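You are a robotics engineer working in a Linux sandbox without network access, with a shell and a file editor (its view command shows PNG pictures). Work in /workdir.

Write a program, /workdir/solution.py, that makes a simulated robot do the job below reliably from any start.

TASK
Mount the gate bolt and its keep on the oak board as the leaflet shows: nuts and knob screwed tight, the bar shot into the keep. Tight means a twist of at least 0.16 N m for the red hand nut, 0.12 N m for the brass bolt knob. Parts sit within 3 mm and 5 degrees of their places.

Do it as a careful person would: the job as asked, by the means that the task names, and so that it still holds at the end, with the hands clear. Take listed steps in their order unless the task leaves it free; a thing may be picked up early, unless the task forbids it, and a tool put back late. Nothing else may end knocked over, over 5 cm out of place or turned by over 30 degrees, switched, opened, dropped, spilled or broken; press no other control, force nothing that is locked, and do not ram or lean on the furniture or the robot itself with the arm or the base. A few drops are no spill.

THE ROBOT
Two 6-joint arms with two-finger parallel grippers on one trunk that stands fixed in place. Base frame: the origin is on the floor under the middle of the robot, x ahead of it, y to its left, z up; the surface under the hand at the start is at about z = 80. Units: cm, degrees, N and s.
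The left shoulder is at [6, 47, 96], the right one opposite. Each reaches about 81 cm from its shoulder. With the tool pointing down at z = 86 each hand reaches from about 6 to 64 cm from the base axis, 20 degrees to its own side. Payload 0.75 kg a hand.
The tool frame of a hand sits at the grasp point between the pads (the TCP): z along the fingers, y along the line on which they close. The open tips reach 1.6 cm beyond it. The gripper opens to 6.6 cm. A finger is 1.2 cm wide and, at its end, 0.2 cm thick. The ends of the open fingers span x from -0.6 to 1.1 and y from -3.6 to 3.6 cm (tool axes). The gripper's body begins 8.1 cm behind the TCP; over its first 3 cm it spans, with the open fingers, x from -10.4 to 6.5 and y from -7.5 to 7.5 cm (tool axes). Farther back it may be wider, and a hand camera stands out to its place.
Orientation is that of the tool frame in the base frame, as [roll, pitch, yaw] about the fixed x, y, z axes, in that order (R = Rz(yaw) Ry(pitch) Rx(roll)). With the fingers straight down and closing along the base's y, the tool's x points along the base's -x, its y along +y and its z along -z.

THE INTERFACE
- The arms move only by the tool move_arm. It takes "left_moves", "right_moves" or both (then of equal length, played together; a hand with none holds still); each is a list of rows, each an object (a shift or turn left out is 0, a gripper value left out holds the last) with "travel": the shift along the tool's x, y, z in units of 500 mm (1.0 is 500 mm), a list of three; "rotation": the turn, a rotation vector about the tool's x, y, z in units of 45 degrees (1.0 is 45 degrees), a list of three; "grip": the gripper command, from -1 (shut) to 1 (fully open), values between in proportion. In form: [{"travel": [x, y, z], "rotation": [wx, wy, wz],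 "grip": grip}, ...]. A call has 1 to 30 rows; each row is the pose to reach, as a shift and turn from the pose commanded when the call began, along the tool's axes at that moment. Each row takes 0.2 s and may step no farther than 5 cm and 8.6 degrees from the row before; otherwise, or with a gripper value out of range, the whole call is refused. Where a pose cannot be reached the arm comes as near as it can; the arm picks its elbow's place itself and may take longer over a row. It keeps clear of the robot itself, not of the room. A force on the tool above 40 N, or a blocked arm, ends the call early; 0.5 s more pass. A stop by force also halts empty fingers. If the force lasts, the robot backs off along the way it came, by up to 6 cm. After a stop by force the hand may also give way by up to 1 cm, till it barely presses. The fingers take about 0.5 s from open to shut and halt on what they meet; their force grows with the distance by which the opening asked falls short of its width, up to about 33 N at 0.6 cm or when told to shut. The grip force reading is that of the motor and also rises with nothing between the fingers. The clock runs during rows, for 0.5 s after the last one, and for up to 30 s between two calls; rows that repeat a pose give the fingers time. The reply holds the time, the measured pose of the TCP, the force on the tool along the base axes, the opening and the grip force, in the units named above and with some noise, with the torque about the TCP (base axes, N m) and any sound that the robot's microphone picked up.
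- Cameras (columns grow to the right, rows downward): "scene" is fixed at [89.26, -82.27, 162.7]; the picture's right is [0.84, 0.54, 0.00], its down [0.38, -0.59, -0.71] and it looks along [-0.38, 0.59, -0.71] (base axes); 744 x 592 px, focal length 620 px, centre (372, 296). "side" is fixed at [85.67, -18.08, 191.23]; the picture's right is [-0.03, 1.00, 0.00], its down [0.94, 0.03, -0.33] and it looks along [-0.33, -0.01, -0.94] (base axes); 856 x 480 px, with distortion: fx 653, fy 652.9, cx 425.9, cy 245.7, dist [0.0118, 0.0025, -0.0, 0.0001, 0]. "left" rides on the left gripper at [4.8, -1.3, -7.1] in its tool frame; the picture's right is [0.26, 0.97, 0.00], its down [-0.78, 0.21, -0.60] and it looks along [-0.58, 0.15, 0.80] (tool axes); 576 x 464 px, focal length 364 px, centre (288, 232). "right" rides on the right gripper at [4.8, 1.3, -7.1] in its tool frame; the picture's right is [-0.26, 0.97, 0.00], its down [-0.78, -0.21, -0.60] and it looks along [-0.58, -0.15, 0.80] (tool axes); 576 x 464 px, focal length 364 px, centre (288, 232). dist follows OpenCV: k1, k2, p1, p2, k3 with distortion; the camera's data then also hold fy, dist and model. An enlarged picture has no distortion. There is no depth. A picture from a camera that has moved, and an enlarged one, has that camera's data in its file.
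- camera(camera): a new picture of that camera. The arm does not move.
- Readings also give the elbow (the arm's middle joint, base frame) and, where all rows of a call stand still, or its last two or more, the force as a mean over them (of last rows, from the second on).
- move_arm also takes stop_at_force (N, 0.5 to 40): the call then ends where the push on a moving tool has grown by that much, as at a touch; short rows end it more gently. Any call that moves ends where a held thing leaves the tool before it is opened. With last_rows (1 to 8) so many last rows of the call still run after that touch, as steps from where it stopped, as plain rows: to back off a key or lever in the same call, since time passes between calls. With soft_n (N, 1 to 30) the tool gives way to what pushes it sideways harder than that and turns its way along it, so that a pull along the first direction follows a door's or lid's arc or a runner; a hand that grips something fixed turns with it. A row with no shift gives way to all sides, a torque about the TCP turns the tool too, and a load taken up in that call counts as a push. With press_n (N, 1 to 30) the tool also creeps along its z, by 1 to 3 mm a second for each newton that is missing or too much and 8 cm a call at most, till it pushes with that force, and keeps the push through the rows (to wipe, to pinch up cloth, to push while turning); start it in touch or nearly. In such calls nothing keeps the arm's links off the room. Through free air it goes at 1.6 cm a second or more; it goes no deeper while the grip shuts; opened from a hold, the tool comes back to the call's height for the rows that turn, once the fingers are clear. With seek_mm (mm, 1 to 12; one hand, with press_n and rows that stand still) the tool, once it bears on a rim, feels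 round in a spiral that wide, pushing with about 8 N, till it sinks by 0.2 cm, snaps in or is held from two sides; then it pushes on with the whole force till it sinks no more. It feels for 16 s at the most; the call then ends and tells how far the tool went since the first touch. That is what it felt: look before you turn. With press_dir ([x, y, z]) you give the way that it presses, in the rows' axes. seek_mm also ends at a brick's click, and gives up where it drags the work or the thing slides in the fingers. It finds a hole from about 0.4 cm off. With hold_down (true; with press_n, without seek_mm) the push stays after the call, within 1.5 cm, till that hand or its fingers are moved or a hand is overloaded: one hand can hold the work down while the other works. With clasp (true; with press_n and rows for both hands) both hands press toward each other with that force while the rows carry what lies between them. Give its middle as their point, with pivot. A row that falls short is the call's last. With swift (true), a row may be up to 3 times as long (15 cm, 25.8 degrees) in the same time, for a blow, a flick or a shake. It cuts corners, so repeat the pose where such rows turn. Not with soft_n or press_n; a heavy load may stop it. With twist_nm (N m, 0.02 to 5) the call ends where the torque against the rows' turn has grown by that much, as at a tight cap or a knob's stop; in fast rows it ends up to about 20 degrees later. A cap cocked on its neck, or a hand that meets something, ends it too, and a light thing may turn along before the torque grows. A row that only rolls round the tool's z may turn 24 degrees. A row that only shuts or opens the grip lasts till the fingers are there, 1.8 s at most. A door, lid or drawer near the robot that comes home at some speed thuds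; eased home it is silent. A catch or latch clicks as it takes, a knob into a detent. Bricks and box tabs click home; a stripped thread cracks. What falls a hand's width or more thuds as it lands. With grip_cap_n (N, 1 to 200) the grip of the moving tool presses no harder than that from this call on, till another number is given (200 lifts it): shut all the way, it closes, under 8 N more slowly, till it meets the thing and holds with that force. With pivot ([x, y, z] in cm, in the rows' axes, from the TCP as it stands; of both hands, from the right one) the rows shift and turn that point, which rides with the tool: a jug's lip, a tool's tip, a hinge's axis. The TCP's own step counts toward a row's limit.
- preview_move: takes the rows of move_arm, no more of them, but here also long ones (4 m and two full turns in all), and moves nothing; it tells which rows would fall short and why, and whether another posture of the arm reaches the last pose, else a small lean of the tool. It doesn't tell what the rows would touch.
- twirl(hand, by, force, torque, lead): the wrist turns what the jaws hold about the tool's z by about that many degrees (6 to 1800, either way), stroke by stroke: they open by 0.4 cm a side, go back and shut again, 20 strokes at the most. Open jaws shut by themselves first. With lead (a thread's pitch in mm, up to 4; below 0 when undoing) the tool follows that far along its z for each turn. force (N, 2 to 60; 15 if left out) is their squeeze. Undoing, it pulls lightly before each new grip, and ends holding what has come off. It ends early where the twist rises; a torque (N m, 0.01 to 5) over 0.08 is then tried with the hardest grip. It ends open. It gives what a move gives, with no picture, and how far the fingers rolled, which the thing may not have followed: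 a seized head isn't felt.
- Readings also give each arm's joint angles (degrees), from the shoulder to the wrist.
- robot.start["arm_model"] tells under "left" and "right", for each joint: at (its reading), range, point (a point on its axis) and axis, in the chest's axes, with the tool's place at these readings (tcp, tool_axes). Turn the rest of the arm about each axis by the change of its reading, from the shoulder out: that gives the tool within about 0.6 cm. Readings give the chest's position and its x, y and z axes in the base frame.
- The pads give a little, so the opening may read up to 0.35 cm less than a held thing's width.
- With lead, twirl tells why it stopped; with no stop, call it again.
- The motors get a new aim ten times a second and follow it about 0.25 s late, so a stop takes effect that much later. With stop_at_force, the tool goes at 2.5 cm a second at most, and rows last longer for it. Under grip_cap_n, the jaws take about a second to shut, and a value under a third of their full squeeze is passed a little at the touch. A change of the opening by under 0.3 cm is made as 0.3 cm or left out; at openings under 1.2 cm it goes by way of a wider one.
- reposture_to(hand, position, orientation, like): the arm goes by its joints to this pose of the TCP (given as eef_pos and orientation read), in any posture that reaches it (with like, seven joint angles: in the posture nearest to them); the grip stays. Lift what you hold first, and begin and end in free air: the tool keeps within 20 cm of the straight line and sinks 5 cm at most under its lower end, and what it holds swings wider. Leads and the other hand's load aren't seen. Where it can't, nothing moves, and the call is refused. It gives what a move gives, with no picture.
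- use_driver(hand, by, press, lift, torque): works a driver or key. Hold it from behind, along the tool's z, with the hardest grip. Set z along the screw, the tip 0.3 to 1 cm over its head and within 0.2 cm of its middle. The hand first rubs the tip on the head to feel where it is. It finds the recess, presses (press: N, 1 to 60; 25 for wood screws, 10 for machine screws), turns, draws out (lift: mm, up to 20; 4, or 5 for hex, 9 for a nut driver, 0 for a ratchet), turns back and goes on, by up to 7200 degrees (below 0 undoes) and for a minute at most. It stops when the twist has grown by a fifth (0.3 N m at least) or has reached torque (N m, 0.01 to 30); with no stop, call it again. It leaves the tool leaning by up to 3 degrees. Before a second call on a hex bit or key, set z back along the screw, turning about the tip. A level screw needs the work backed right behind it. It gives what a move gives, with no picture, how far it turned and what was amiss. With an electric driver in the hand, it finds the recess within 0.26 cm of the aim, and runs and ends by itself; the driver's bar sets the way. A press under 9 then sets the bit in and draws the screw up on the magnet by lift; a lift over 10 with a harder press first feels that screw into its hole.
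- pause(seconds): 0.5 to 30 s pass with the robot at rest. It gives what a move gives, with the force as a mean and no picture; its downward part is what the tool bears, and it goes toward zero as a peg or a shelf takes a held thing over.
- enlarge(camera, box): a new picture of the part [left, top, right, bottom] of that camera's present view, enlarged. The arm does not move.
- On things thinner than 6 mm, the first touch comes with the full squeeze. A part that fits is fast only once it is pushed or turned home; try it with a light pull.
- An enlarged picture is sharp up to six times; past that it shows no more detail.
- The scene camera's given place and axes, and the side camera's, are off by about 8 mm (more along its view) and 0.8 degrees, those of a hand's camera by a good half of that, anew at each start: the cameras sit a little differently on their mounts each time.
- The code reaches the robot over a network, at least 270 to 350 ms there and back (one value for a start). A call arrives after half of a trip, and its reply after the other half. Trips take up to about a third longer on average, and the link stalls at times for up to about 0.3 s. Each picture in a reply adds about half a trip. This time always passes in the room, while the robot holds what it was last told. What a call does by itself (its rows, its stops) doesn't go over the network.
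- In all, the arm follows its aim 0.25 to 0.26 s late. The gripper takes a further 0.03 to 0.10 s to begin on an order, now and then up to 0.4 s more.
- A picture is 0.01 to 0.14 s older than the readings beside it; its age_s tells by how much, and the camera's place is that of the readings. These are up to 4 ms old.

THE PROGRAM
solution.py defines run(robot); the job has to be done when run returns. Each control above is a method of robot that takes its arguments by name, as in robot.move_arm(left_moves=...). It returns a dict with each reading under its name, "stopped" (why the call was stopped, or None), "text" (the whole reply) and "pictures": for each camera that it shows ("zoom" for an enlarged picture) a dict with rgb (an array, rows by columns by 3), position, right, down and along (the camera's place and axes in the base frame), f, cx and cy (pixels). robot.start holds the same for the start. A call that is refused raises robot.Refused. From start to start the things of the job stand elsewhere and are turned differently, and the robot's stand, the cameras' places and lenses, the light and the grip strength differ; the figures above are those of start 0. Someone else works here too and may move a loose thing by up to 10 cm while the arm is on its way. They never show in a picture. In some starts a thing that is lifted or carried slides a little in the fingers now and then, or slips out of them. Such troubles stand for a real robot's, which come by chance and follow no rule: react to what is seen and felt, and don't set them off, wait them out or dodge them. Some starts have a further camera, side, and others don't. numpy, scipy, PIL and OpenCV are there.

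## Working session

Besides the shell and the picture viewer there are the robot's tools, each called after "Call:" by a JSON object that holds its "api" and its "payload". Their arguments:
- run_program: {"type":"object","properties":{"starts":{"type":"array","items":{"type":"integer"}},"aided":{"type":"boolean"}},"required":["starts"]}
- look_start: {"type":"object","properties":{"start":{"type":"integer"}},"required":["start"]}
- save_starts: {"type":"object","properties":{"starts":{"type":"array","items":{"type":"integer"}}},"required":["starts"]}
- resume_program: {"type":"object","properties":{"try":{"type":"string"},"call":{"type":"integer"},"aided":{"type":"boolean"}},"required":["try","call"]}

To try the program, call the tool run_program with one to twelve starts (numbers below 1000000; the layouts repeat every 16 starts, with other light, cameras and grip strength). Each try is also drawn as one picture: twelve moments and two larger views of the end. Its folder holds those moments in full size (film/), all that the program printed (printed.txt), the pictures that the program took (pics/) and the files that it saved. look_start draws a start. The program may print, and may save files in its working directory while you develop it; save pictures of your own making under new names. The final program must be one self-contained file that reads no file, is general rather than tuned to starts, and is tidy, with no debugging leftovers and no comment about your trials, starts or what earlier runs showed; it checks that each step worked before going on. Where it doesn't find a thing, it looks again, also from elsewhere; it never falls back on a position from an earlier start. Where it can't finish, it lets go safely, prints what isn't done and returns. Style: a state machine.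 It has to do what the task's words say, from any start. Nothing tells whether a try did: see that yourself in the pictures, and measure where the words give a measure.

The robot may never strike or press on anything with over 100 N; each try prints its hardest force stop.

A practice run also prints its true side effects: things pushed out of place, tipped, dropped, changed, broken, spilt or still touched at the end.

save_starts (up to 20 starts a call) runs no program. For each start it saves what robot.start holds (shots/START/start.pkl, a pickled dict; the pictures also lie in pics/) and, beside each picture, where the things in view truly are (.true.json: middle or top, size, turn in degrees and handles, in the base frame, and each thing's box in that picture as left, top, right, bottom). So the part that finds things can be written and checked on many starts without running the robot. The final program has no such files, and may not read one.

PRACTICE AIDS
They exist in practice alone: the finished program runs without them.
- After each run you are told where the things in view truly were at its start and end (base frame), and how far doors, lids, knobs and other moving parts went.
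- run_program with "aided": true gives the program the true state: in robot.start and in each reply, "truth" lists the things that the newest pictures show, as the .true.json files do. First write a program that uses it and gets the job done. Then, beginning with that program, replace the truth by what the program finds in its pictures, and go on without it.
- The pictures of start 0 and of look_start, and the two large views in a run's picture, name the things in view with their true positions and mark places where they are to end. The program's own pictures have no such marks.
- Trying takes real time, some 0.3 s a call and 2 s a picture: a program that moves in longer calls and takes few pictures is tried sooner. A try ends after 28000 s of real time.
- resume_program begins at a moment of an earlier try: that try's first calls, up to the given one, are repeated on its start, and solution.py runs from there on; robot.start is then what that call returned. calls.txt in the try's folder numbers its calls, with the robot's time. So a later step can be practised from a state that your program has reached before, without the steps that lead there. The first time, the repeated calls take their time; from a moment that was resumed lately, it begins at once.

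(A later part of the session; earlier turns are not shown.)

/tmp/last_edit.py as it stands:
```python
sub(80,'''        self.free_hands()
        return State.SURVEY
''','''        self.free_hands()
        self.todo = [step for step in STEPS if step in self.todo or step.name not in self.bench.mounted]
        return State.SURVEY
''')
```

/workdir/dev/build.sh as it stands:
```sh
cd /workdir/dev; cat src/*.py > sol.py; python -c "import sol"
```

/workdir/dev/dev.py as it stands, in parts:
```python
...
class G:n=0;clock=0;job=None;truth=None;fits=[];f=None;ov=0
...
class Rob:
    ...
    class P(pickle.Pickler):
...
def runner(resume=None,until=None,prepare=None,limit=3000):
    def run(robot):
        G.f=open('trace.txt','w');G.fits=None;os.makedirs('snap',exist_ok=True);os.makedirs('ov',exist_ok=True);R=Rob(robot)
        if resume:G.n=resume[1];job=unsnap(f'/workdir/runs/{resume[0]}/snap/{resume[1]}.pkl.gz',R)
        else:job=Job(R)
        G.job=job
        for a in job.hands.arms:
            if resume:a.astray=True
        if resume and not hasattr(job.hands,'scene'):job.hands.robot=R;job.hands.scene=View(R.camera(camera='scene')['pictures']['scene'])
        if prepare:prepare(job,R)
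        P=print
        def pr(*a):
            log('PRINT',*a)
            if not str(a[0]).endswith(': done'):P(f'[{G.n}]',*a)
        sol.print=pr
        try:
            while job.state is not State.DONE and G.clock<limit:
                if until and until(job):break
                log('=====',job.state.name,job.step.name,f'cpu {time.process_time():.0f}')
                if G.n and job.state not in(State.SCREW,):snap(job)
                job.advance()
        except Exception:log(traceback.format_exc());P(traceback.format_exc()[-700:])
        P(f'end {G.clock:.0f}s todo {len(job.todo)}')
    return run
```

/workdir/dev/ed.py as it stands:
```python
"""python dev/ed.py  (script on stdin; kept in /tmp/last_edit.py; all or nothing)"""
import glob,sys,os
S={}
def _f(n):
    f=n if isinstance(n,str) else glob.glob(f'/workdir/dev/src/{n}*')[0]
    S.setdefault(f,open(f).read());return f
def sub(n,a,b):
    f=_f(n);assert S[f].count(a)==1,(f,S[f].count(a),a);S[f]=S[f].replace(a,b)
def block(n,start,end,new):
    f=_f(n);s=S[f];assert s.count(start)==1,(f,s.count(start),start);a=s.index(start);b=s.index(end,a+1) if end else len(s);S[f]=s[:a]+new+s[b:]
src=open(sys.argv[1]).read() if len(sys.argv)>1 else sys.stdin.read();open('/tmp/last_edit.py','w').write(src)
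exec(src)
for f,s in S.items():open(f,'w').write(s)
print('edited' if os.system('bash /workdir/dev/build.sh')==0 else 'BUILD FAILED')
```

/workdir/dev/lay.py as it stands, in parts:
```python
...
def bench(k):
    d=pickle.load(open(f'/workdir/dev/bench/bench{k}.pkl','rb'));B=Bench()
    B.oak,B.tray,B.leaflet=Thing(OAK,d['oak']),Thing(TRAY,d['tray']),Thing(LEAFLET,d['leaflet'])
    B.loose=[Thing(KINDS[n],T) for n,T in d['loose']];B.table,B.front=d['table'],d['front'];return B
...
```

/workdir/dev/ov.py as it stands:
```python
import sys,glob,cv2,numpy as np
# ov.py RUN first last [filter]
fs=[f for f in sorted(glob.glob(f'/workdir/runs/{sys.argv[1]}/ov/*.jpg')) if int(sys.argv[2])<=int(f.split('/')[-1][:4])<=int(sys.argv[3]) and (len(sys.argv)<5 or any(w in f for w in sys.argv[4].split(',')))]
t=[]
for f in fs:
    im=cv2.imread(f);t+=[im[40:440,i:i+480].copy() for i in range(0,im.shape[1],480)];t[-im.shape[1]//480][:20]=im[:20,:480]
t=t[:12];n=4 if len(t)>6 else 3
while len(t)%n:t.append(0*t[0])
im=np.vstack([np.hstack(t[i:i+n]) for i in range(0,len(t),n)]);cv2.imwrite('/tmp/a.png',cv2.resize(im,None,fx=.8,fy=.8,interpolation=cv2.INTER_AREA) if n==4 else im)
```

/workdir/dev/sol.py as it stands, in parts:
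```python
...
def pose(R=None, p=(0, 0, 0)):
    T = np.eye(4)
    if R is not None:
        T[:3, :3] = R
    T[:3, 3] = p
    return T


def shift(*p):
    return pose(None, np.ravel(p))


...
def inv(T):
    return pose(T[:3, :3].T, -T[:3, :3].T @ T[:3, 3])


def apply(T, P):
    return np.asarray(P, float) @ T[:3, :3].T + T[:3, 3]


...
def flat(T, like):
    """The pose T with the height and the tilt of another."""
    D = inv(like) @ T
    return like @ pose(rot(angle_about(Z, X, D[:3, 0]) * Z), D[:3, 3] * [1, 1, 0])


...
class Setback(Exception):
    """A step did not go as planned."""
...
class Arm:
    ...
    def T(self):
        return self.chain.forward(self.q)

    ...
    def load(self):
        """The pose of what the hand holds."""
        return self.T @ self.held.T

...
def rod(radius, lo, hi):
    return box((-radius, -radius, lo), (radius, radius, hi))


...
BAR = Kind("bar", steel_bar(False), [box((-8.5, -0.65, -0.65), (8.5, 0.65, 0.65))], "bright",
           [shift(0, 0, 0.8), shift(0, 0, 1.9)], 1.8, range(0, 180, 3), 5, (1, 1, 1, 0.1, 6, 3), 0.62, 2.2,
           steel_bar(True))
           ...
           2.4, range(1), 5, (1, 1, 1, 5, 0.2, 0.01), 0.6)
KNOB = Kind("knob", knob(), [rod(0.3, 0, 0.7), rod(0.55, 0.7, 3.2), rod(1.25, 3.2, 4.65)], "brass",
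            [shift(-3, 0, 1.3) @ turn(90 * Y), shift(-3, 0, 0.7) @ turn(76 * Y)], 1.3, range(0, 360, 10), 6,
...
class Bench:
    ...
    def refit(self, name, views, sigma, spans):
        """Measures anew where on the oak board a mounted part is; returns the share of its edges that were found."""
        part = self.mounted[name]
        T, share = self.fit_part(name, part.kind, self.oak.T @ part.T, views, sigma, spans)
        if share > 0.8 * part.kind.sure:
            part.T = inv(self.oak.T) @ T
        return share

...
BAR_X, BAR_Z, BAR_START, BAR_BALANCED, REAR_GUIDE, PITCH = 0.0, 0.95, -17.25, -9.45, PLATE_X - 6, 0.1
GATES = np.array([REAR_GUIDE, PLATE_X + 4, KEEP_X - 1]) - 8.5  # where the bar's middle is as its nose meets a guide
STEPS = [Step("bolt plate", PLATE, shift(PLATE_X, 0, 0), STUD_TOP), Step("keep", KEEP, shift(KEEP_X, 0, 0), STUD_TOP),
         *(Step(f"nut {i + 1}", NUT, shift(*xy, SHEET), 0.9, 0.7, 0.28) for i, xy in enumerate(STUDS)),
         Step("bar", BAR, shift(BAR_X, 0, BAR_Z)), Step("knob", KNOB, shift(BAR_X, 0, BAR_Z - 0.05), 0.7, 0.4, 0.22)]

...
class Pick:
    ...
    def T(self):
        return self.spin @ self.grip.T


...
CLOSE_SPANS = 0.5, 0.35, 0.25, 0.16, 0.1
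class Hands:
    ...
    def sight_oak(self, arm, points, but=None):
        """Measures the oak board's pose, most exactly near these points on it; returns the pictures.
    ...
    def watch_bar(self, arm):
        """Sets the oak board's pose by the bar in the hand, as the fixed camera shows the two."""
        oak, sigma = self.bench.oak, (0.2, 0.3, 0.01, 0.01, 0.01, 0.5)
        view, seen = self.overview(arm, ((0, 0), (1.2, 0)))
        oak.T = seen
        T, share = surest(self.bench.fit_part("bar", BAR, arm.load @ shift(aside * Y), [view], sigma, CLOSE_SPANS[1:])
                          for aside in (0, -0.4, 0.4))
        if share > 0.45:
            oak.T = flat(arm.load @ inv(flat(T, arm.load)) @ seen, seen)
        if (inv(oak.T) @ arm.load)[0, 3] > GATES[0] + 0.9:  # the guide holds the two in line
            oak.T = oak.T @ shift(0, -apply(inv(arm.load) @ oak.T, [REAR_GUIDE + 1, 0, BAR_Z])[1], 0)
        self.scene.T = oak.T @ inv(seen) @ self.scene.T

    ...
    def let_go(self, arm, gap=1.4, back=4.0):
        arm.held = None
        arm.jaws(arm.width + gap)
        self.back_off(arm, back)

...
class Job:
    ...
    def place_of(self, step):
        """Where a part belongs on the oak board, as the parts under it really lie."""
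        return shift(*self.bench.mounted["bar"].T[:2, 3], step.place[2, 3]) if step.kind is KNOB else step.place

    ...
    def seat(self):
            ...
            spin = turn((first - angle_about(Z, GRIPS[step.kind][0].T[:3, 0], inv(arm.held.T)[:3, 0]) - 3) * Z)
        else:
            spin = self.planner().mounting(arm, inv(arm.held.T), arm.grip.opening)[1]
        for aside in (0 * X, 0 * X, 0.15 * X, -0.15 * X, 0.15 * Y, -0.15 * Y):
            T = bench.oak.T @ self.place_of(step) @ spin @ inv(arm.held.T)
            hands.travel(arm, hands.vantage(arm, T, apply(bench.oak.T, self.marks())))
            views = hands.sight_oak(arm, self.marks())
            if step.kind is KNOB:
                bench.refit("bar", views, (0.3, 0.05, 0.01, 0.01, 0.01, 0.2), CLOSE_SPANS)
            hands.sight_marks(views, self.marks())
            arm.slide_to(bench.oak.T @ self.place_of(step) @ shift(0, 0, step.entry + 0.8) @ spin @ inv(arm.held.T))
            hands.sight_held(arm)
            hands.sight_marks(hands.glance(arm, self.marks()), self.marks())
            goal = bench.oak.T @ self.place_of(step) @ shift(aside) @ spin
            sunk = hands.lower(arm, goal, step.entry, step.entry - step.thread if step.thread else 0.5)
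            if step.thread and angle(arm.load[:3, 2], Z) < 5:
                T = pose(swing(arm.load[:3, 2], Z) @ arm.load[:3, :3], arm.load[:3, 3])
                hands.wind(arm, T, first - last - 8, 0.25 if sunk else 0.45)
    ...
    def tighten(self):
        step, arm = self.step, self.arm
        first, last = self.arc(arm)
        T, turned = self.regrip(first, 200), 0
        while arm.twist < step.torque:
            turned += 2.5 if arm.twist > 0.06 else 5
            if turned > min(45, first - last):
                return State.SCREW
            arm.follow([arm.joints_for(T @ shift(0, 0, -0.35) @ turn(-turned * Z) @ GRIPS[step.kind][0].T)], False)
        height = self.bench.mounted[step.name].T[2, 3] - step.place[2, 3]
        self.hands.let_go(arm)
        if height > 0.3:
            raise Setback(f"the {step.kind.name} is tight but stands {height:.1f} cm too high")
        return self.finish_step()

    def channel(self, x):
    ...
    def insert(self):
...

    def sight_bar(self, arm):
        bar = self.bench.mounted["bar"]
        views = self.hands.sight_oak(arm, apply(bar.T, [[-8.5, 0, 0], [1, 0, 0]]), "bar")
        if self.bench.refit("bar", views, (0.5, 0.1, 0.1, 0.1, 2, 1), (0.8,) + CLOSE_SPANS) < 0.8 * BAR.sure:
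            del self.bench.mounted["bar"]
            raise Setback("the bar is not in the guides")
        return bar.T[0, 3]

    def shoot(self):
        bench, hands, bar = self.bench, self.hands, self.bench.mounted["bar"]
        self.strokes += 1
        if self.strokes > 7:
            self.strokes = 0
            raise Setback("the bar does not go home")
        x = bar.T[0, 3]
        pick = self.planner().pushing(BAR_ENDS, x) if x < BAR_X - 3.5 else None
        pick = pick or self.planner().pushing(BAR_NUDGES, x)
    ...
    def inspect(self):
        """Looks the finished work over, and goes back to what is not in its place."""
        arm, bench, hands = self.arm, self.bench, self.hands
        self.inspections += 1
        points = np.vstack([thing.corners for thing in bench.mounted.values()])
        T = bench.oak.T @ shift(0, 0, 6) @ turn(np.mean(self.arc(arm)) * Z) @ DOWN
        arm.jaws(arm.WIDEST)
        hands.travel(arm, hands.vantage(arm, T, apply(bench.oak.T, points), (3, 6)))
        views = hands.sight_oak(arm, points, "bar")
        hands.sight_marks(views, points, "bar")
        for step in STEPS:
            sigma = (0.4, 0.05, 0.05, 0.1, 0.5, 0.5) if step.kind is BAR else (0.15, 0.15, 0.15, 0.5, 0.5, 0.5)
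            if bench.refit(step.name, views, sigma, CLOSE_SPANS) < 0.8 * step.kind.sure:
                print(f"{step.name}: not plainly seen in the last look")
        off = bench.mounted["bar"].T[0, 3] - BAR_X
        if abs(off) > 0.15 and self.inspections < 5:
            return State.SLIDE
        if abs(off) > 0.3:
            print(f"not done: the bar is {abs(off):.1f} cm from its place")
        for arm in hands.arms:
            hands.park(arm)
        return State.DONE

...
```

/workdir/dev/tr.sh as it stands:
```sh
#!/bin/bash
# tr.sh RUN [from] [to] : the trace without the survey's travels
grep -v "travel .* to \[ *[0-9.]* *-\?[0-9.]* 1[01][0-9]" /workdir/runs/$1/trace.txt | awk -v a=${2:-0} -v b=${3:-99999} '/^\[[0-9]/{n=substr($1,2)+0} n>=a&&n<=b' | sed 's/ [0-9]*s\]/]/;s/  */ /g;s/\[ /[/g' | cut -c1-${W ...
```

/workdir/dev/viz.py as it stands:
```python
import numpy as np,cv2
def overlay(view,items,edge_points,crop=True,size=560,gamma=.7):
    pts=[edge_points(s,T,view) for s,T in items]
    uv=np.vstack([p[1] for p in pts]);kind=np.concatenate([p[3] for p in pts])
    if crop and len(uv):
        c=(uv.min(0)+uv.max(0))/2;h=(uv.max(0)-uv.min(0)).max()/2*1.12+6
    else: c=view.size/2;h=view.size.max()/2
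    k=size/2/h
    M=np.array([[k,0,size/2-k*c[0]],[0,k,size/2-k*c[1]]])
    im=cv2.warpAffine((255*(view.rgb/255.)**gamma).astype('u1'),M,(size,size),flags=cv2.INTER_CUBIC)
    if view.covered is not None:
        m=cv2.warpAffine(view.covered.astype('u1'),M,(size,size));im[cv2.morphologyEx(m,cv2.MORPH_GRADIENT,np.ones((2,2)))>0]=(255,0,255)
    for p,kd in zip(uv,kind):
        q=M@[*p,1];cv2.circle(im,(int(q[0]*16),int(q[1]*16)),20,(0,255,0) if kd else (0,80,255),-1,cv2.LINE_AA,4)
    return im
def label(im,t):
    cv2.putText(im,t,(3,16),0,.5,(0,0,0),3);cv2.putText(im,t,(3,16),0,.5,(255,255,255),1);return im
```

```bash
cd /workdir; W=200 dev/tr.sh 036_start32 | head -150
```

```text
[541] ===== INSERT bar cpu 0
[543] travel left to [32.99 -5.88 90.16] lean 21 miss [0.18 -0.2 1.1 ] q [60. 40. 64. 11. 59. -33.]
[545] sight_oak share 0.74 d[0.19 -0.13 0.05] [0.29 0.05 -1.22] [40.2 -15.45 83.42] z[-0. 0. 1.] yaw-89.5
[547] sight_held share 0.85 d[-0.1 0. -0.08] [0.01 0.67 -0.02] w1.26 nominal [-0.98 0. 1.76]
[549] sight_held share 0.76 d[0.01 0.01 -0.01] [-0.03 0.27 0.1 ] w1.26 nominal [-0.98 0.01 1.78]
[550] align_scene share 0.54 d[0.77 0.16 -0.03] [0.01 -0.01 -0.33] [0.1, 0.11, 0.12, 0.14, 0.22, 0.54, 0.54, 0.54, 0.54]
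[552] watch_bar share 0.55 d[-0.01 -0. -0.03] [0.01 -0.01 -0.01] | share 0.76 d[0.28 0.35 -0. ] [-0. -0. -0.71] [0.76, 0.43, 0.7] rel [-17.01 0.32 0.79] z[0.01 0. 1. ] yaw-0.6
[554] settle 0.044 miss [-0.01 0.13 0.04 -0.04 -0.63 0.22]
[556] watch_bar share 0.54 d[-1.19 0. -0.03] [0.01 -0.01 0. ] | share 0.83 d[-0.52 -0.38 0. ] [-0. -0. 0.05] [0.8, 0.77, 0.83] rel [-16.16 0.06 1.03] z[0. 0. 1.] yaw-0.0
[558] watch_bar share 0.54 d[-0. 0. -0.03] [0.01 -0.01 0.02] | share 0.75 d[0.15 0.41 -0. ] [-0. -0. -0.17] [0.74, 0.75, 0.69] rel [-16.96 -0.07 0.9 ] z[0. 0. 1.] yaw-0.1
[560] settle 0.045 miss [-0.03 -0.17 0.03 0.16 -0.15 0. ]
[562] watch_bar share 0.54 d[0. 0. -0.03] [0.01 -0.01 -0.01] | share 0.83 d[-0.55 -0.37 0. ] [-0. -0. 0.25] [0.82, 0.77, 0.83] rel [-16.17 0.03 1.02] z[0. -0. 1.] yaw0.0
[564] watch_bar share 0.54 d[-1.2 -0. -0.03] [0.01 -0.01 -0. ] | share 0.74 d[0.25 0.36 -0. ] [-0. 0. 0.25] [0.73, 0.74, 0.69] rel [-16.87 -0.04 1.08] z[0. 0. 1.] yaw0.3
[568] settle 0.009 miss [-0. -0.25 -0. 0.02 0.38 0.23]
[570] watch_bar share 0.54 d[-0. 0. -0.03] [0.01 -0.01 -0.02] | share 0.84 d[-0.28 -0.35 0. ] [-0. 0. 1.52] [0.83, 0.83, 0.84] rel [-15.85 0.12 1.3 ] z[0. -0. 1.] yaw1.6
[572] watch_bar share 0.54 d[0. 0. -0.03] [0.01 -0.01 0.01] | share 0.74 d[0.27 0.42 -0. ] [-0. 0. 0.06] [0.72, 0.74, 0.7] rel [-16.66 0.27 1.14] z[-0.01 -0. 1. ] yaw0.1
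[576] settle 0.113 miss [-0. -0.2 -0.11 -0.14 0.34 0.02]
[578] watch_bar share 0.54 d[0. 0. -0.03] [0.01 -0.01 -0.01] | share 0.84 d[-0.38 -0. 0. ] [-0. -0. -0.19] [0.84, 0.83, 0.75] rel [-15.92 0.31 1.19] z[-0. -0. 1.] yaw-0.1
[580] watch_bar share 0.54 d[-1.2 -0. -0.03] [0.01 -0.01 -0. ] | share 0.74 d[0.39 0.38 -0. ] [-0. 0. -0.22] [0.68, 0.74, 0.65] rel [-16.79 0.07 1.11] z[0. 0. 1.] yaw0.5
[584] settle 0.065 miss [-0.01 -0.29 -0.06 -0.3 -0.3 0.09]
[586] watch_bar share 0.54 d[0.34 0.05 -0.03] [0.01 -0.01 -0.08] | share 0.84 d[0.25 0.42 -0. ] [-0. -0. -0.32] [0.82, 0.84, 0.77] rel [-16.03 0.05 1.16] z[0.01 -0. 1. ] yaw0.2
[588] watch_bar share 0.55 d[-0.01 -0. -0.03] [0.01 -0.01 0.01] | share 0.78 d[0.33 -0.38 -0. ] [-0. 0. 0.05] [0.78, 0.77, 0.78] rel [-16.54 -0.21 0.99] z[0. -0. 1.] yaw-0.6
[592] settle 0.056 miss [0.02 -0.31 -0.05 -0.61 0.33 0.13]
[594] watch_bar share 0.55 d[-1.2 -0. -0.03] [0.01 -0.01 0.01] | share 0.83 d[0.06 -0.04 0. ] [-0. -0. -0.8] [0.83, 0.81, 0.74] rel [-15.52 0.07 0.92] z[0. -0. 1.] yaw-0.4
[594] feed None gate -16.50 x -15.52
[596] watch_bar share 0.54 d[-0.01 0. -0.03] [0.01 -0.01 -0.02] | share 0.83 d[-0.25 -0.04 0. ] [-0. -0. 0.02] [0.83, 0.83, 0.72] rel [-13.97 -0. 1.03] z[0. 0. 1.] yaw0.0
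[598] watch_bar share 0.53 d[0. -0. -0.03] [0.01 -0.01 0. ] | share 0.76 d[0.27 0.37 -0. ] [-0. -0. -0.08] [0.71, 0.76, 0.65] rel [-11.46 -0.01 1.08] z[0.01 0. 1. ] yaw0.1
[600] watch_bar share 0.54 d[-1.2 -0. -0.03] [0.01 -0.01 0. ] | share 0.60 d[-0.02 -0. 0. ] [-0. -0. -0.05] [0.6, 0.59, 0.52] rel [-9.64 -0.01 1.07] z[0.01 -0.01 1. ] yaw0.1
[602] watch_bar share 0.54 d[-1.23 -0. -0.03] [0.01 -0.01 -0.01] | share 0.65 d[0.01 0.45 0. ] [-0. -0. 0.28] [0.64, 0.65, 0.59] rel [-7.52 -0.01 1.12] z[0.01 -0. 1. ] yaw0.5
[604] ===== SHOOT bar cpu 14
[608] travel right to [39.89 -1.59 89.14] lean 10 miss [0.28 0.43 1.22] q [51. 42. 60. 7. 71. 139.]
[610] sight_oak share 0.66 d[0.12 0.41 -0.2 ] [-0.13 0.22 0.84] [40.43 -15.58 83.26] z[-0. -0.01 1. ] yaw-88.8
[610] refit bar share 0.86 d[-0.05 -0.06 -0.01] [-0.01 -0.4 1.09] [-7.57 -0.06 0.94] z[-0.01 0. 1. ] yaw1.1
[616] settle 0.014 miss [0.02 -0.1 0.57 0.17 -0.1 -0.05]
[619] close_in miss [0.02 0.05 0.34 -0.12 -0.3 0.12] w1.26
[620] align_scene share 0.52 d[-1.93 -0.55 -0.03] [0.01 -0.01 -1.11] [0.12, 0.12, 0.13, 0.22, 0.23, 0.52, 0.52, 0.52, 0.52]
[622] watch_bar share 0.52 d[-1.2 0. -0.03] [0.01 -0.01 0.01] | share 0.81 d[0.05 0.41 0. ] [-0. -0. -0.89] [0.77, 0.81, 0.65] rel [-7.11 0. 0.91] z[0.01 0. 1. ] yaw-0.9
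[623] settle 0.054 miss [0.04 -0.14 0.04 0.42 -0.47 0.39]
[625] watch_bar share 0.53 d[-1.2 -0. -0.03] [0.01 -0.01 -0. ] | share 0.81 d[0.09 0.06 0. ] [-0. 0. 0.14] [0.81, 0.81, 0.69] rel [-5.44 -0. 0.99] z[0.01 0.01 1. ] yaw-0.1
[625] feed None gate -6.50 x -5.44
[627] watch_bar share 0.52 d[0.02 0. -0.03] [0.01 -0.01 -0.03] | share 0.78 d[-0.05 0.06 0. ] [-0. 0. -0.05] [0.78, 0.69, 0.61] rel [-3.39 -0.01 0.99] z[0.01 0. 1. ] yaw-0.2
[631] sight_oak share 0.67 d[0.16 -0.01 -0.08] [0.37 -0.74 -0.35] [40.45 -15.61 83.25] z[-0. -0. 1.] yaw-88.5
[631] refit bar share 0.90 d[-0.1 0.02 0.02] [-0. -0.17 0.26] [-3.49 0.02 0.97] z[-0. 0. 1.] yaw0.3
[631] ===== SHOOT bar cpu 21
[633] travel right to [40.11 -3.63 88.93] lean 10 miss [0.03 -0.07 0.02] q [50. 39. 65. 7. 69. 136.]
[635] sight_oak share 0.66 d[0. -0.01 -0.03] [0.15 0.06 -0.08] [40.44 -15.61 83.23] z[-0. -0. 1.] yaw-88.6
[635] refit bar share 0.90 d[-0.07 -0. 0.06] [-0.12 0.57 0.07] [-3.56 0.02 1.03] z[0.01 0. 1. ] yaw0.3
[637] settle 0.045 miss [0.04 -0.07 0.03 0.08 -0.01 0.19]
[643] sight_oak share 0.65 d[0.01 0. -0. ] [0.08 -0.12 0.08] [40.45 -15.62 83.23] z[-0. -0. 1.] yaw-88.6
[643] refit bar share 0.85 d[-0.1 0.05 0.08] [-0.3 0.62 -0.07] [-1.5 0.05 1.03] z[0.01 0.01 1. ] yaw-0.1
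[643] ===== SHOOT bar cpu 24
[645] travel right to [40.28 -5.69 89.08] lean 11 miss [-0.05 -0.01 -0.16] q [47. 35. 71. 8. 67. 133.]
[647] sight_oak share 0.66 d[0.02 0. -0. ] [0.15 -0.1 0.1 ] [40.45 -15.63 83.24] z[-0. -0. 1.] yaw-88.6
[647] refit bar share 0.87 d[-0.01 0. 0. ] [-0.21 0.21 -0.02] [-1.5 0.05 1.04] z[0.01 0.01 1. ] yaw-0.1
[650] settle 0.037 miss [0.01 -0.03 -0.04 0.06 0.01 0.19]
[656] sight_oak share 0.66 d[-0.02 -0.02 0.01] [0.19 -0.14 0.06] [40.44 -15.61 83.26] z[-0. 0. 1.] yaw-88.5
[656] refit bar share 0.80 d[0.18 0. -0.19] [-0.27 2.13 -0.04] [-0.17 0. 0.76] z[0.04 0. 1. ] yaw-0.0
[656] PRINT bar: done
[656] ===== PLAN bar cpu 27
[656] fetch left give cost 14.2 thing [52. 7.88 80.85] z[-0.46 0.89 0.03] yaw117.3 spot None
[656] ===== PICK knob cpu 29
[658] travel left to [50.57 10.65 88.03] lean 8 miss [0.14 -0.28 0.24] q [38. 45. 56. 4. 72. 154.]
[659] identify knob share 0.44 d[0.38 0.19 0.07] [3.41 2.91 0.01]
[664] settle 0.066 miss [0.01 -0.05 0.07 0.16 0.01 0.07]
[667] close_in miss [0.02 -0.02 0.34 -0.03 0.23 0.06] w0.99
[667] grasp share 0.41 d[0.4 0.13 -0.03] [0.41 0.28 -0. ] w0.99
[669] sight_held share 0.63 d[0.19 0. 0.04] [-0.47 -2.66 -0.06] w0.99 nominal [2.08 0. 1.41]
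[669] ===== HAND_OVER knob cpu 29
[671] travel left to [34. -4. 91.] lean 25 miss [0.03 -0.02 0.05] q [61. 32. 75. 2. 47. -21.]
[672] sight_held share 0.64 d[0.24 0.03 0.01] [-1.42 -7.41 -0.41] w0.99 nominal [2.02 0.04 1.64]
[673] travel right to [34.93 -10.87 96.15] lean 46 miss [0.1 0.02 0.17] q [36. 11. 108. 54. 51. 119.]
[680] settle 0.092 miss [0.03 -0.05 0.18 0.23 0.19 -0.05]
[683] close_in miss [-0.03 -0.09 0.08 0.1 -0.01 -0.22] w2.38
[683] grasp share 0.58 d[-0.11 -0.15 0.06] [-1.99 1.02 -0. ] w2.38
[687] sight_held share 0.84 d[-0.79 0.64 -0.09] [5.72 7.48 -0. ] w2.38 nominal [1.33 -0.01 5.02]
[687] ===== SEAT knob cpu 30
[689] travel right to [39.97 -15.6 92.32] lean 9 miss [0.1 -0.13 0.14] q [42. 30. 73. 3. 86. -162.]
[691] sight_oak share 0.65 d[0.02 0.08 0.06] [0.59 0.1 -0.08] [40.49 -15.63 83.29] z[-0.01 -0. 1. ] yaw-88.6
[691] refit bar share 0.78 d[-0.22 -0.03 0.02] [-0. 0. -0.62] [-0.39 -0.03 0.79] z[0.04 0. 1. ] yaw-0.7
[691] sight_marks 0.72 [-0. 0.01] 0.00 | 0.87 [0. -0.01] 0.48
[693] sight_held share 0.80 d[-0.01 0.01 0. ] [0.1 0.11 0. ] w2.38 nominal [1.34 -0.01 5.01]
[695] sight_marks 0.72 [0.02 -0.02] -0.41 | 0.87 [0. -0.02] 0.12
[700] settle 0.075 miss [0.07 -0.03 0.12 0.29 -0.14 0.05]
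[702] sight_held share 0.78 d[0.06 -0.03 -0.03] [-0.4 -0.77 -0. ] w2.38 nominal [1.28 -0. 5.05]
[704] sight_held share 0.78 d[0.08 -0.03 -0. ] [-0.42 -1.07 -0.01] w2.35 nominal [1.2 0.02 5.06]
[704] lower False part-goal [0.09 -0.03 0.76 -0.15 0.13 -0.09] entry 0.7
[705] STOP stopped in row 4 (right hand): the torque grew by the amount asked; the commanded pose is now the measured one
[705] wind True 322 twist -0.035 q5 -146
[707] sight_marks 0.64 [-0.01 -0. ] -0.18 | 0.98 [0. -0.07] 0.11
[710] sight_move [-0.16 -0.21 0.09] of [-0.12 -0.12 0.17] shares [0.66, 0.66, 0.66]
[711] is_fast True
[711] ===== SCREW knob cpu 35
[716] sight_oak share 0.67 d[-0.02 0.05 0.02] [0.31 0.09 -0.13] [40.43 -15.63 83.31] z[-0.01 -0. 1. ] yaw-88.6
[716] refit knob share 0.77 d[0.11 0.12 0.46] [-0.31 -0.05 -0. ] [-0.28 0.09 1.66] z[-0. 0.01 1. ] yaw0.0
[719] close_in miss [0.05 0.07 -0.16 0.09 0.15 -0.1 ] w2.38
[721] wind False 325 twist 0.033 q5 161
[721] ===== SCREW knob cpu 37
[725] sight_oak share 0.69 d[-0.01 0.01 0.02] [0.4 0.12 0.1 ] [40.43 -15.62 83.33] z[-0.01 0. 1. ] yaw-88.4
[725] refit knob share 0.73 d[0.1 -0.04 -0. ] [-0.11 0.1 0. ] [-0.18 0.05 1.56] z[0. 0.01 1. ] yaw-0.0
[728] close_in miss [-0.2 -0.2 -0.08 -0.21 0.46 0.05] w2.41
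[730] wind False 325 twist 0.031 q5 161
[730] ===== SCREW knob cpu 39
[734] sight_oak share 0.68 d[-0. -0.02 0.04] [0.43 0.18 -0.15] [40.4 -15.62 83.35] z[-0.01 -0. 1. ] yaw-88.5
[734] refit knob share 0.74 d[0.1 -0.02 -0.01] [0.02 -0.21 -0. ] [-0.07 0.03 1.47] z[-0. 0.01 1. ] yaw0.0
[737] close_in miss [-0. -0.04 -0.13 -0.03 0.08 0.26] w2.38
[739] wind False 325 twist 0.050 q5 161
[739] ===== SCREW knob cpu 41
[743] sight_oak share 0.70 d[0. 0.04 0.02] [0.47 0.28 -0.08] [40.42 -15.62 83.36] z[-0.01 -0. 1. ] yaw-88.6
[743] refit knob share 0.72 d[0.04 -0. -0. ] [-0.01 -0.05 -0. ] [-0.03 0.03 1.37] z[-0. 0.01 1. ] yaw0.0
[745] close_in miss [-0.02 -0.02 -0.04 0.1 0.27 -0.27] w2.38
[747] wind False 325 twist 0.071 q5 160
[747] ===== SCREW knob cpu 43
[751] sight_oak share 0.65 d[0. 0.01 0.01] [0.4 0.24 -0.01] [40.42 -15.62 83.36] z[-0.01 -0. 1. ] yaw-88.5
[751] refit knob share 0.68 d[0.02 0.03 -0. ] [-0.11 -0.02 0. ] [-0.01 0.06 1.28] z[-0. 0.01 1. ] yaw0.0
[753] close_in miss [0.08 -0.04 0.01 0.05 0.42 -0.07] w2.41
[755] wind False 325 twist 0.083 q5 160
[755] ===== SCREW knob cpu 44
[759] sight_oak share 0.69 d[0.01 -0.01 0.02] [0.46 0.21 -0.18] [40.4 -15.63 83.37] z[-0.01 -0. 1. ] yaw-88.5
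[759] refit knob share 0.68 d[-0.03 -0.04 0.01] [0.02 -0.02 -0. ] [-0.05 0.02 1.19] z[-0. 0.01 1. ] yaw0.0
[762] close_in miss [-0.09 -0.04 -0.12 -0.04 0.33 -0.25] w2.38
[764] wind False 325 twist 0.073 q5 160
[764] ===== SCREW knob cpu 46
[768] sight_oak share 0.69 d[-0. 0.04 0. ] [0.39 0.18 -0.05] [40.43 -15.62 83.36] z[-0.01 -0. 1. ] yaw-88.5
[768] refit knob share 0.68 d[0.05 0.03 -0. ] [0.11 -0.03 -0. ] [0. 0.05 1.1 ] z[-0. 0.01 1. ] yaw0.0
[770] close_in miss [0.02 0.02 0.04 0.09 0.07 -0.22] w2.41
[772] STOP stopped in row 5 (right hand): the torque grew by the amount asked; the commanded pose is now the measured one
[772] wind True 325 twist -0.190 q5 28
[772] ===== TIGHTEN knob cpu 48
[777] sight_oak share 0.66 d[0.02 -0. -0.03] [0.16 0.17 0. ] [40.42 -15.64 83.33] z[-0.01 -0. 1. ] yaw-88.5
[777] refit knob share 0.74 d[0.08 -0.02 -0.06] [-0.16 -0.03 0. ] [0.08 0.03 1.04] z[-0.01 0.01 1. ] yaw0.0
[780] close_in miss [-0.08 -0.12 -0.18 -0.55 0.48 0.05] w2.35
[784] PRINT knob: done
[784] ===== PLAN knob cpu 50
[784] ===== INSPECT knob cpu 50
[786] travel right to [38.52 -17.32 92.33] lean 0 miss [0.12 -0.06 0.01] q [43. 19. 90. -0. 70. 1.]
[788] sight_oak share 0.63 d[-0.03 -0.04 -0.01] [0.62 -0.58 0.07] [40.36 -15.61 83.34] z[-0.01 0.01 1. ] yaw-88.4
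[788] sight_marks 0.62 [-0. -0.] -0.02 | 0.63 [-0. -0.02] 0.17
[788] refit bolt plate share 0.74 d[0. 0.06 0.01] [-0.62 -0.01 -0.3 ] [-2. 0.06 0.01] z[-0. 0.01 1. ] yaw-0.3
[788] refit keep share 0.77 d[0. 0.02 0. ] [-0.27 -0.32 -0.51] [6.7 0.02 0. ] z[-0.01 0. 1. ] yaw-0.5
[788] refit nut 1 share 0.75 d[0.05 -0.05 -0.06] [0.29 0.06 -0. ] [-2.89 1.96 0.4 ] z[-0.01 0. 1. ] yaw0.0
[788] refit nut 2 share 0.86 d[0.01 0.01 0.11] [1.5 0.87 -0. ] [-0.96 -2.02 0.44] z[0.01 -0. 1. ] yaw-0.0
[788] refit nut 3 share 0.85 d[-0.07 -0.09 0.23] [-0.26 0.13 -0. ] [6.68 -2.13 0.57] z[-0. 0.02 1. ] yaw-0.0
[788] refit bar share 0.76 d[-0.19 0.01 0.14] [-0.02 0.27 -0.64] [-0.11 0.01 1.09] z[0. 0. 1.] yaw-0.6
[788] refit knob share 0.72 d[0.09 -0.05 0.1 ] [1.02 0.82 -0. ] [0.17 -0.02 1.14] z[0.01 -0.01 1. ] yaw0.0
```

```bash
cd /workdir; python - <<'E'
import json,glob
f=sorted(glob.glob('shots/1/pics/*.true.json'))[0]
for t in json.load(open(f)) if isinstance(json.load(open(f)),list) else json.load(open(f)).get('things',[]):
    if 'knob' in str(t) or 'bar' in str(t):print(t)
E
grep -n "def knob" -A8 dev/src/20_shape.py; awk '$1>=702 && $1<=712 || $1>=770' runs/036_start32/moves.txt | head -30
```

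```text
{'name': 'square steel bar', 'centre': [27.0, 12.5, 82.3], 'size': [17.0, 1.3, 1.3], 'yaw': -90.0, 'tilt': 0, 'foot_top_z': [81.7, 83.0], 'box': [375, 0, 457, 24]}
{'name': 'brass bolt knob', 'centre': [27.0, -15.6, 81.2], 'size': [2.5, 2.5, 4.8], 'yaw': -15.0, 'tilt': 90, 'foot_top_z': [79.8, 82.7]}
185:def knob():
186-    s = Shape(0.15)
187-    s.lathe((0, 0), [(0.2, 0), (0.3, 0.12), (0.3, 0.7), (0.55, 0.7), (0.55, 3.0), (1.25, 3.4), (1.25, 4.3),
188-                     (1.05, 4.58), (0.6, 4.75), (0.05, 4.8)], ANY)
189-    return s
190-
191-
192-def steel_bar(hole):
193-    s = Shape(0.3)
703 1493.0 r rows27 p[39.53, -16.23, 90.58] F[-2.6, -2.3, 9.1] M[0.04, -0.02, -0.02] w2.35 f33.7
705 1495.7 r rows21 p[39.46, -16.14, 90.58] F[-4.6, -4.0, -2.7] M[0.13, -0.17, -0.05] w2.35 f32.8
708 1499.6 r rows7 p[39.32, -16.34, 90.77] F[7.8, 6.6, -17.3] M[0.11, 0.06, 0.02] w2.35 f33.5
711 1503.1 r rows5 p[39.46, -16.2, 90.64] F[3.7, 3.7, -3.7] M[-0.22, 0.2, 0.05] w2.35 f33.2
712 1504.6 r rows1 p[39.45, -16.2, 90.64] F[-3.5, -2.9, -1.1] M[0.12, -0.16, -0.01] w4.05 f0.0
770 1672.0 r rows1 p[39.59, -16.67, 89.78] F[-4.8, -4.0, 0.6] M[0.08, -0.08, -0.01] w2.41 f19.2
771 1678.3 r rows21 p[40.19, -16.28, 89.76] F[-6.8, -6.6, 1.1] M[0.06, -0.23, 0.04] w2.41 f19.2
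772 1680.4 r rows21 p[40.28, -16.42, 89.75] F[-2.4, -1.3, -1.2] M[-0.02, -0.12, -0.19] w2.38 f18.8
773 1681.7 r rows1 p[40.28, -16.42, 89.75] F[-2.6, -1.8, 0.4] M[0.13, -0.2, 0.0] w4.08 f0.0
775 1685.8 r rows11 p[40.1, -16.54, 89.12] F[1.7, 2.1, 2.5] M[-0.04, 0.06, -0.03] w4.08 f0.1
778 1690.5 r rows6 p[39.54, -16.78, 89.84] F[8.5, 7.0, -1.3] M[-0.11, -0.01, 0.01] w4.08 f0.0
779 1692.1 r rows4 p[39.67, -16.67, 89.87] F[7.8, 6.3, -1.5] M[-0.21, 0.16, 0.04] w4.08 f0.1
780 1693.3 r rows1 p[39.66, -16.66, 89.89] F[3.9, 5.4, 0.2] M[-0.06, -0.03, 0.02] w2.35 f32.4
781 1694.3 r rows1 p[39.63, -16.64, 89.89] F[-2.2, -2.9, 6.4] M[0.12, 0.13, 0.18] w2.35 f33.5
782 1695.4 r rows1 p[39.64, -16.64, 89.88] F[-4.3, -5.2, 6.1] M[-0.14, -0.32, 0.29] w2.35 f32.9
783 1696.6 r rows1 p[39.58, -16.68, 89.47] F[-0.5, -0.6, 2.1] M[-0.07, -0.11, 0.04] w3.77 f0.1
784 1698.6 r rows6 p[39.59, -16.78, 93.5] F[2.3, 2.0, -4.8] M[0.16, -0.09, -0.01] w3.77 f0.1
785 1700.5 r rows1 p[39.6, -16.77, 93.56] F[-0.4, -1.1, -1.6] M[0.09, -0.13, 0.04] w6.56 f0.0
786 1707.0 r rows28 p[37.84, -18.13, 92.59] F[0.1, -0.3, 3.4] M[-0.16, 0.12, 0.01] w6.56 f0.1
789 1714.8 r rows14 p[14.35, -31.33, 113.21] F[2.3, 3.8, 3.4] M[0.21, -0.05, 0.02] w6.56 f0.1
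```

```bash
cd /workdir; python dev/ov.py 036_start32 786 790; ls runs/036_start32/ov | tail -5
```

```text
0777_oak.jpg
0777_refit.jpg
0788_marks.jpg
0788_oak.jpg
0788_refit.jpg
```

View /tmp/a.png

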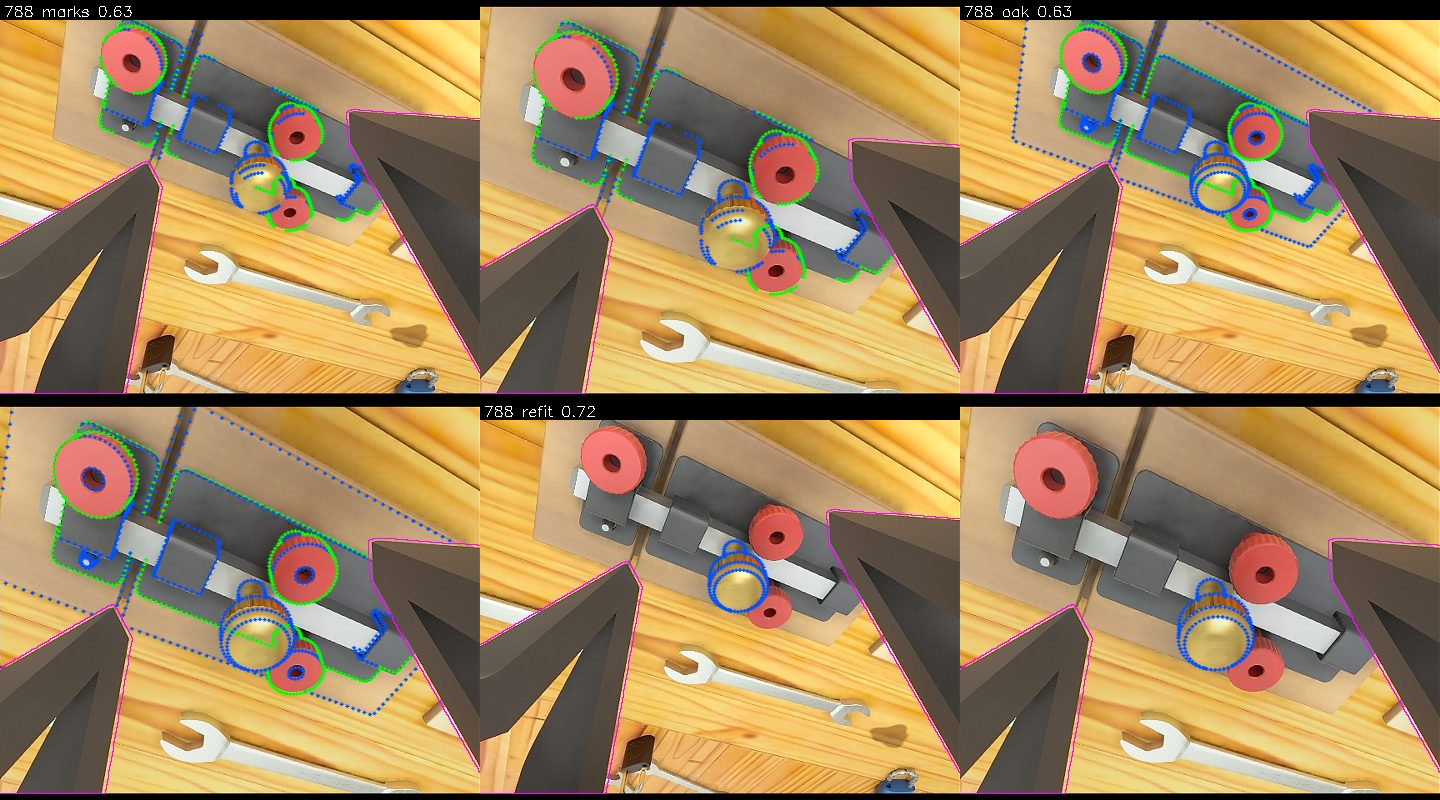

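```bash
cd /workdir; ls runs/036_start32/film | tail -4; ls dev | head -80 | tr '\n' ' '; ls /workdir /tmp/*.png | tr '\n' ' '
```

```text
08_1628s.png
09_1628s.png
10_1715s.png
11_1715s.png
__pycache__ arm0.py base0.py bench build.sh data.py dev.py dump.py ed.py expl.py geo.py kin.py lay.py lead.py mont.py ov.py pic.py pics.py rec.py sfm.py sfm2.py shape.py shapefit.py sol.py src tr.sh viz.py /tmp/a.png /tmp/b.png /tmp/m.png /tmp/m0.png /tmp/m1.png /tmp/m2.png /tmp/m3.png /tmp/side.png  /workdir: dev pics runs shots solution.py start0 
```

View /workdir/runs/036_start32/film.png

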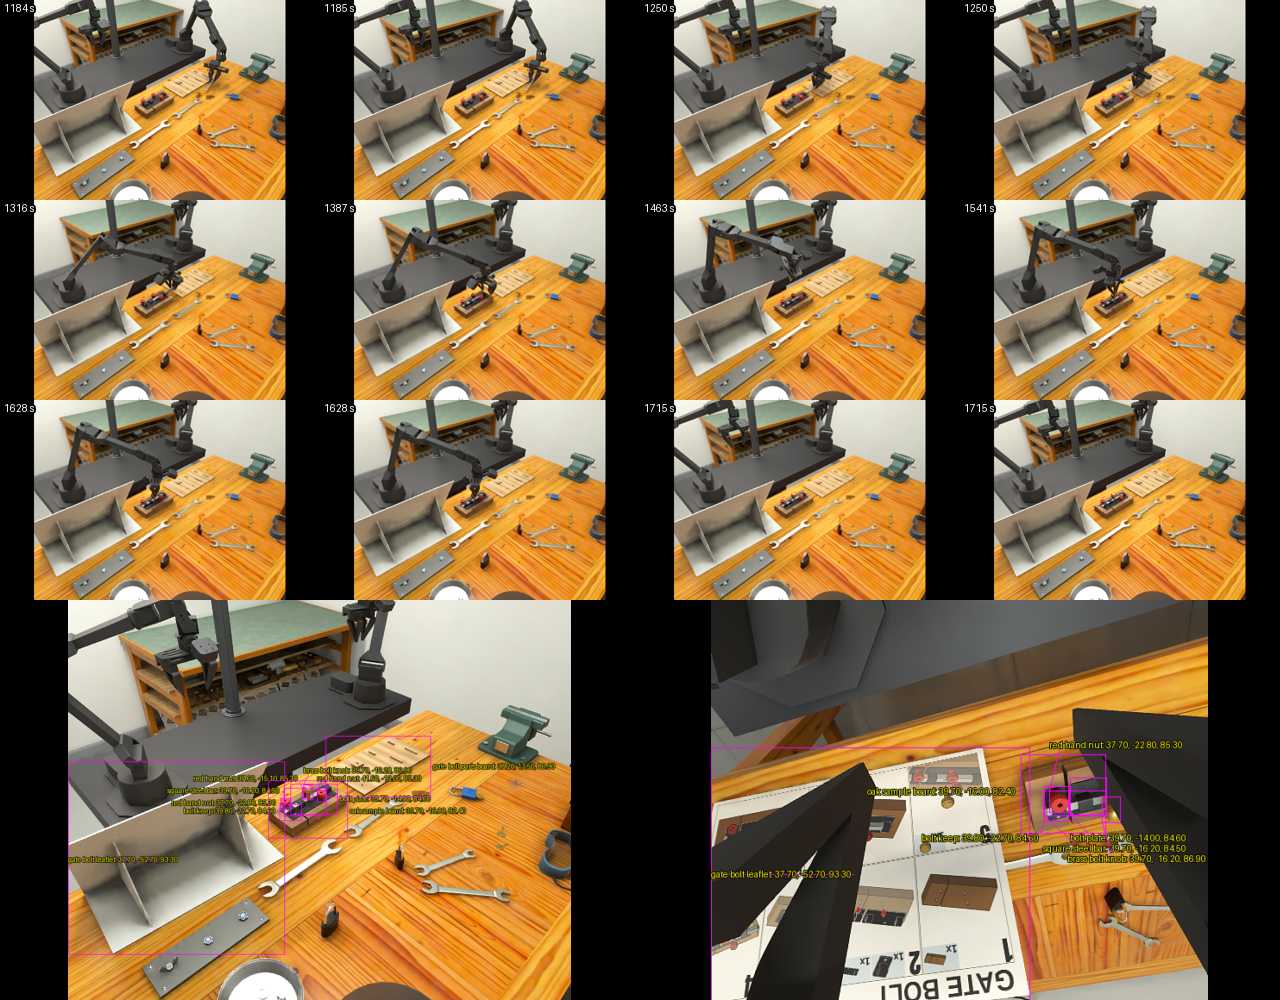

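```bash
cd /workdir; python dev/ed.py <<'E'
sub(70,'''        oak, sigma = self.bench.oak, (0.2, 0.3, 0.01, 0.01, 0.01, 0.5)
''','''        oak, sigma = self.bench.oak, (0.01, 0.3, 0.01, 0.01, 0.01, 0.5)
''')
sub(70,'''            oak.T = flat(arm.load @ inv(flat(T, arm.load)) @ seen, seen)
''','''            D = inv(arm.load) @ flat(T, arm.load)
            oak.T = flat(arm.load @ inv(pose(D[:3, :3], D[1, 3] * Y)) @ inv(arm.load) @ seen, seen)
''')
sub(70,'''        """Sets the oak board's pose by the bar in the hand, as the fixed camera shows the two."""
''','''        """Sets the oak board's pose by the bar in the hand, as the fixed camera shows the two.
        The bar's ends are mostly hidden, so along its length the arm's readings count."""
''')
block(80,'    def sight_bar(self, arm):','    def shoot(','''    def refit_bar(self, views):
        """Measures where the bar lies in the guides; returns how far along the oak board its middle is."""
        bar, sigma = self.bench.mounted["bar"], (0.5, 0.1, 0.1, 0.1, 2, 1)
        if bar.T[0, 3] > GATES[1] + 0.7:
            bar.T, sigma = shift(bar.T[0, 3], 0, BAR_Z), (0.5, 0.05, 0.01, 0.01, 0.01, 0.3)
        if self.bench.refit("bar", views, sigma, (0.8,) + CLOSE_SPANS) < 0.8 * BAR.sure:
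            del self.bench.mounted["bar"]
            raise Setback("the bar is not in the guides")
        return bar.T[0, 3]

    def sight_bar(self, arm):
        points = apply(self.bench.mounted["bar"].T, [[-8.5, 0, 0], [1, 0, 0]])
        return self.refit_bar(self.hands.sight_oak(arm, points, "bar"))

''')
sub(80,'''                bench.refit("bar", views, (0.3, 0.05, 0.01, 0.01, 0.01, 0.2), CLOSE_SPANS)
''','''                bench.refit("bar", views, (0.3, 0.05, 0.01, 0.01, 0.01, 0.2), CLOSE_SPANS[1:])
''')
block(80,'        for step in STEPS:\n            sigma = (0.4','        if abs(off) > 0.15','''        for step in (step for step in STEPS if step.kind is not BAR):
            if bench.refit(step.name, views, (0.2, 0.1, 0.03, 0.3, 0.3, 0.5), CLOSE_SPANS) < 0.8 * step.kind.sure:
                print(f"{step.name}: not plainly seen in the last look")
        off = bench.mounted["knob"].T[0, 3] - BAR_X
        bench.mounted["bar"].T = shift(BAR_X + off, 0, BAR_Z)
''')
sub(80,'''        if abs(off) > 0.15 and''','''        if abs(off) > 0.13 and''')
sub(80,'''        self.hands.let_go(arm)
        if height > 0.3:
            raise Setback(f"the {step.kind.name} is tight but stands {height:.1f} cm too high")
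''','''        self.hands.let_go(arm)
        if height > 0.3:
            raise Setback(f"the {step.kind.name} is tight but stands {height:.1f} cm too high")
        self.bench.mounted[step.name].T = self.place_of(step)
''')
sub(60,'''shift(BAR_X, 0, BAR_Z - 0.05), 0.7, 0.4, 0.22)''','''shift(BAR_X, 0, BAR_Z - 0.05), 0.72, 0.62, 0.22)''')
sub(50,'''rod(1.25, 3.2, 4.65)''','''rod(1.25, 3.2, 4.7)''')
sub('dev/dev.py','''        P(f'end {G.clock:.0f}s todo {len(job.todo)}')''','''        import resource
        P(f'end {G.clock:.0f}s todo {len(job.todo)} cpu {time.process_time():.0f} rss {resource.getrusage(0).ru_maxrss//1024}')''')
E
cat > solution.py <<'E'
import sys;sys.path.insert(0,'/workdir/dev')
from dev import *
run=runner(until=lambda job:job.setbacks>=3,limit=2700)
E
grep -n "def place_of" -A4 dev/sol.py; free -m; df -h /workdir | tail -1; du -sh runs
```

```text
edited
1998:    def place_of(self, step):
1999-        """Where a part belongs on the oak board, as the parts under it really lie."""
2000-        return shift(*self.bench.mounted["bar"].T[:2, 3], step.place[2, 3]) if step.kind is KNOB else step.place
2001-
2002-    def arc(self, arm):
               total        used        free      shared  buff/cache   available
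Mem:            3984         394        3534          13         286        3590
Swap:              0           0           0
/dev/vda        252G  3.6G   78G   5% /
2.1G	runs
```

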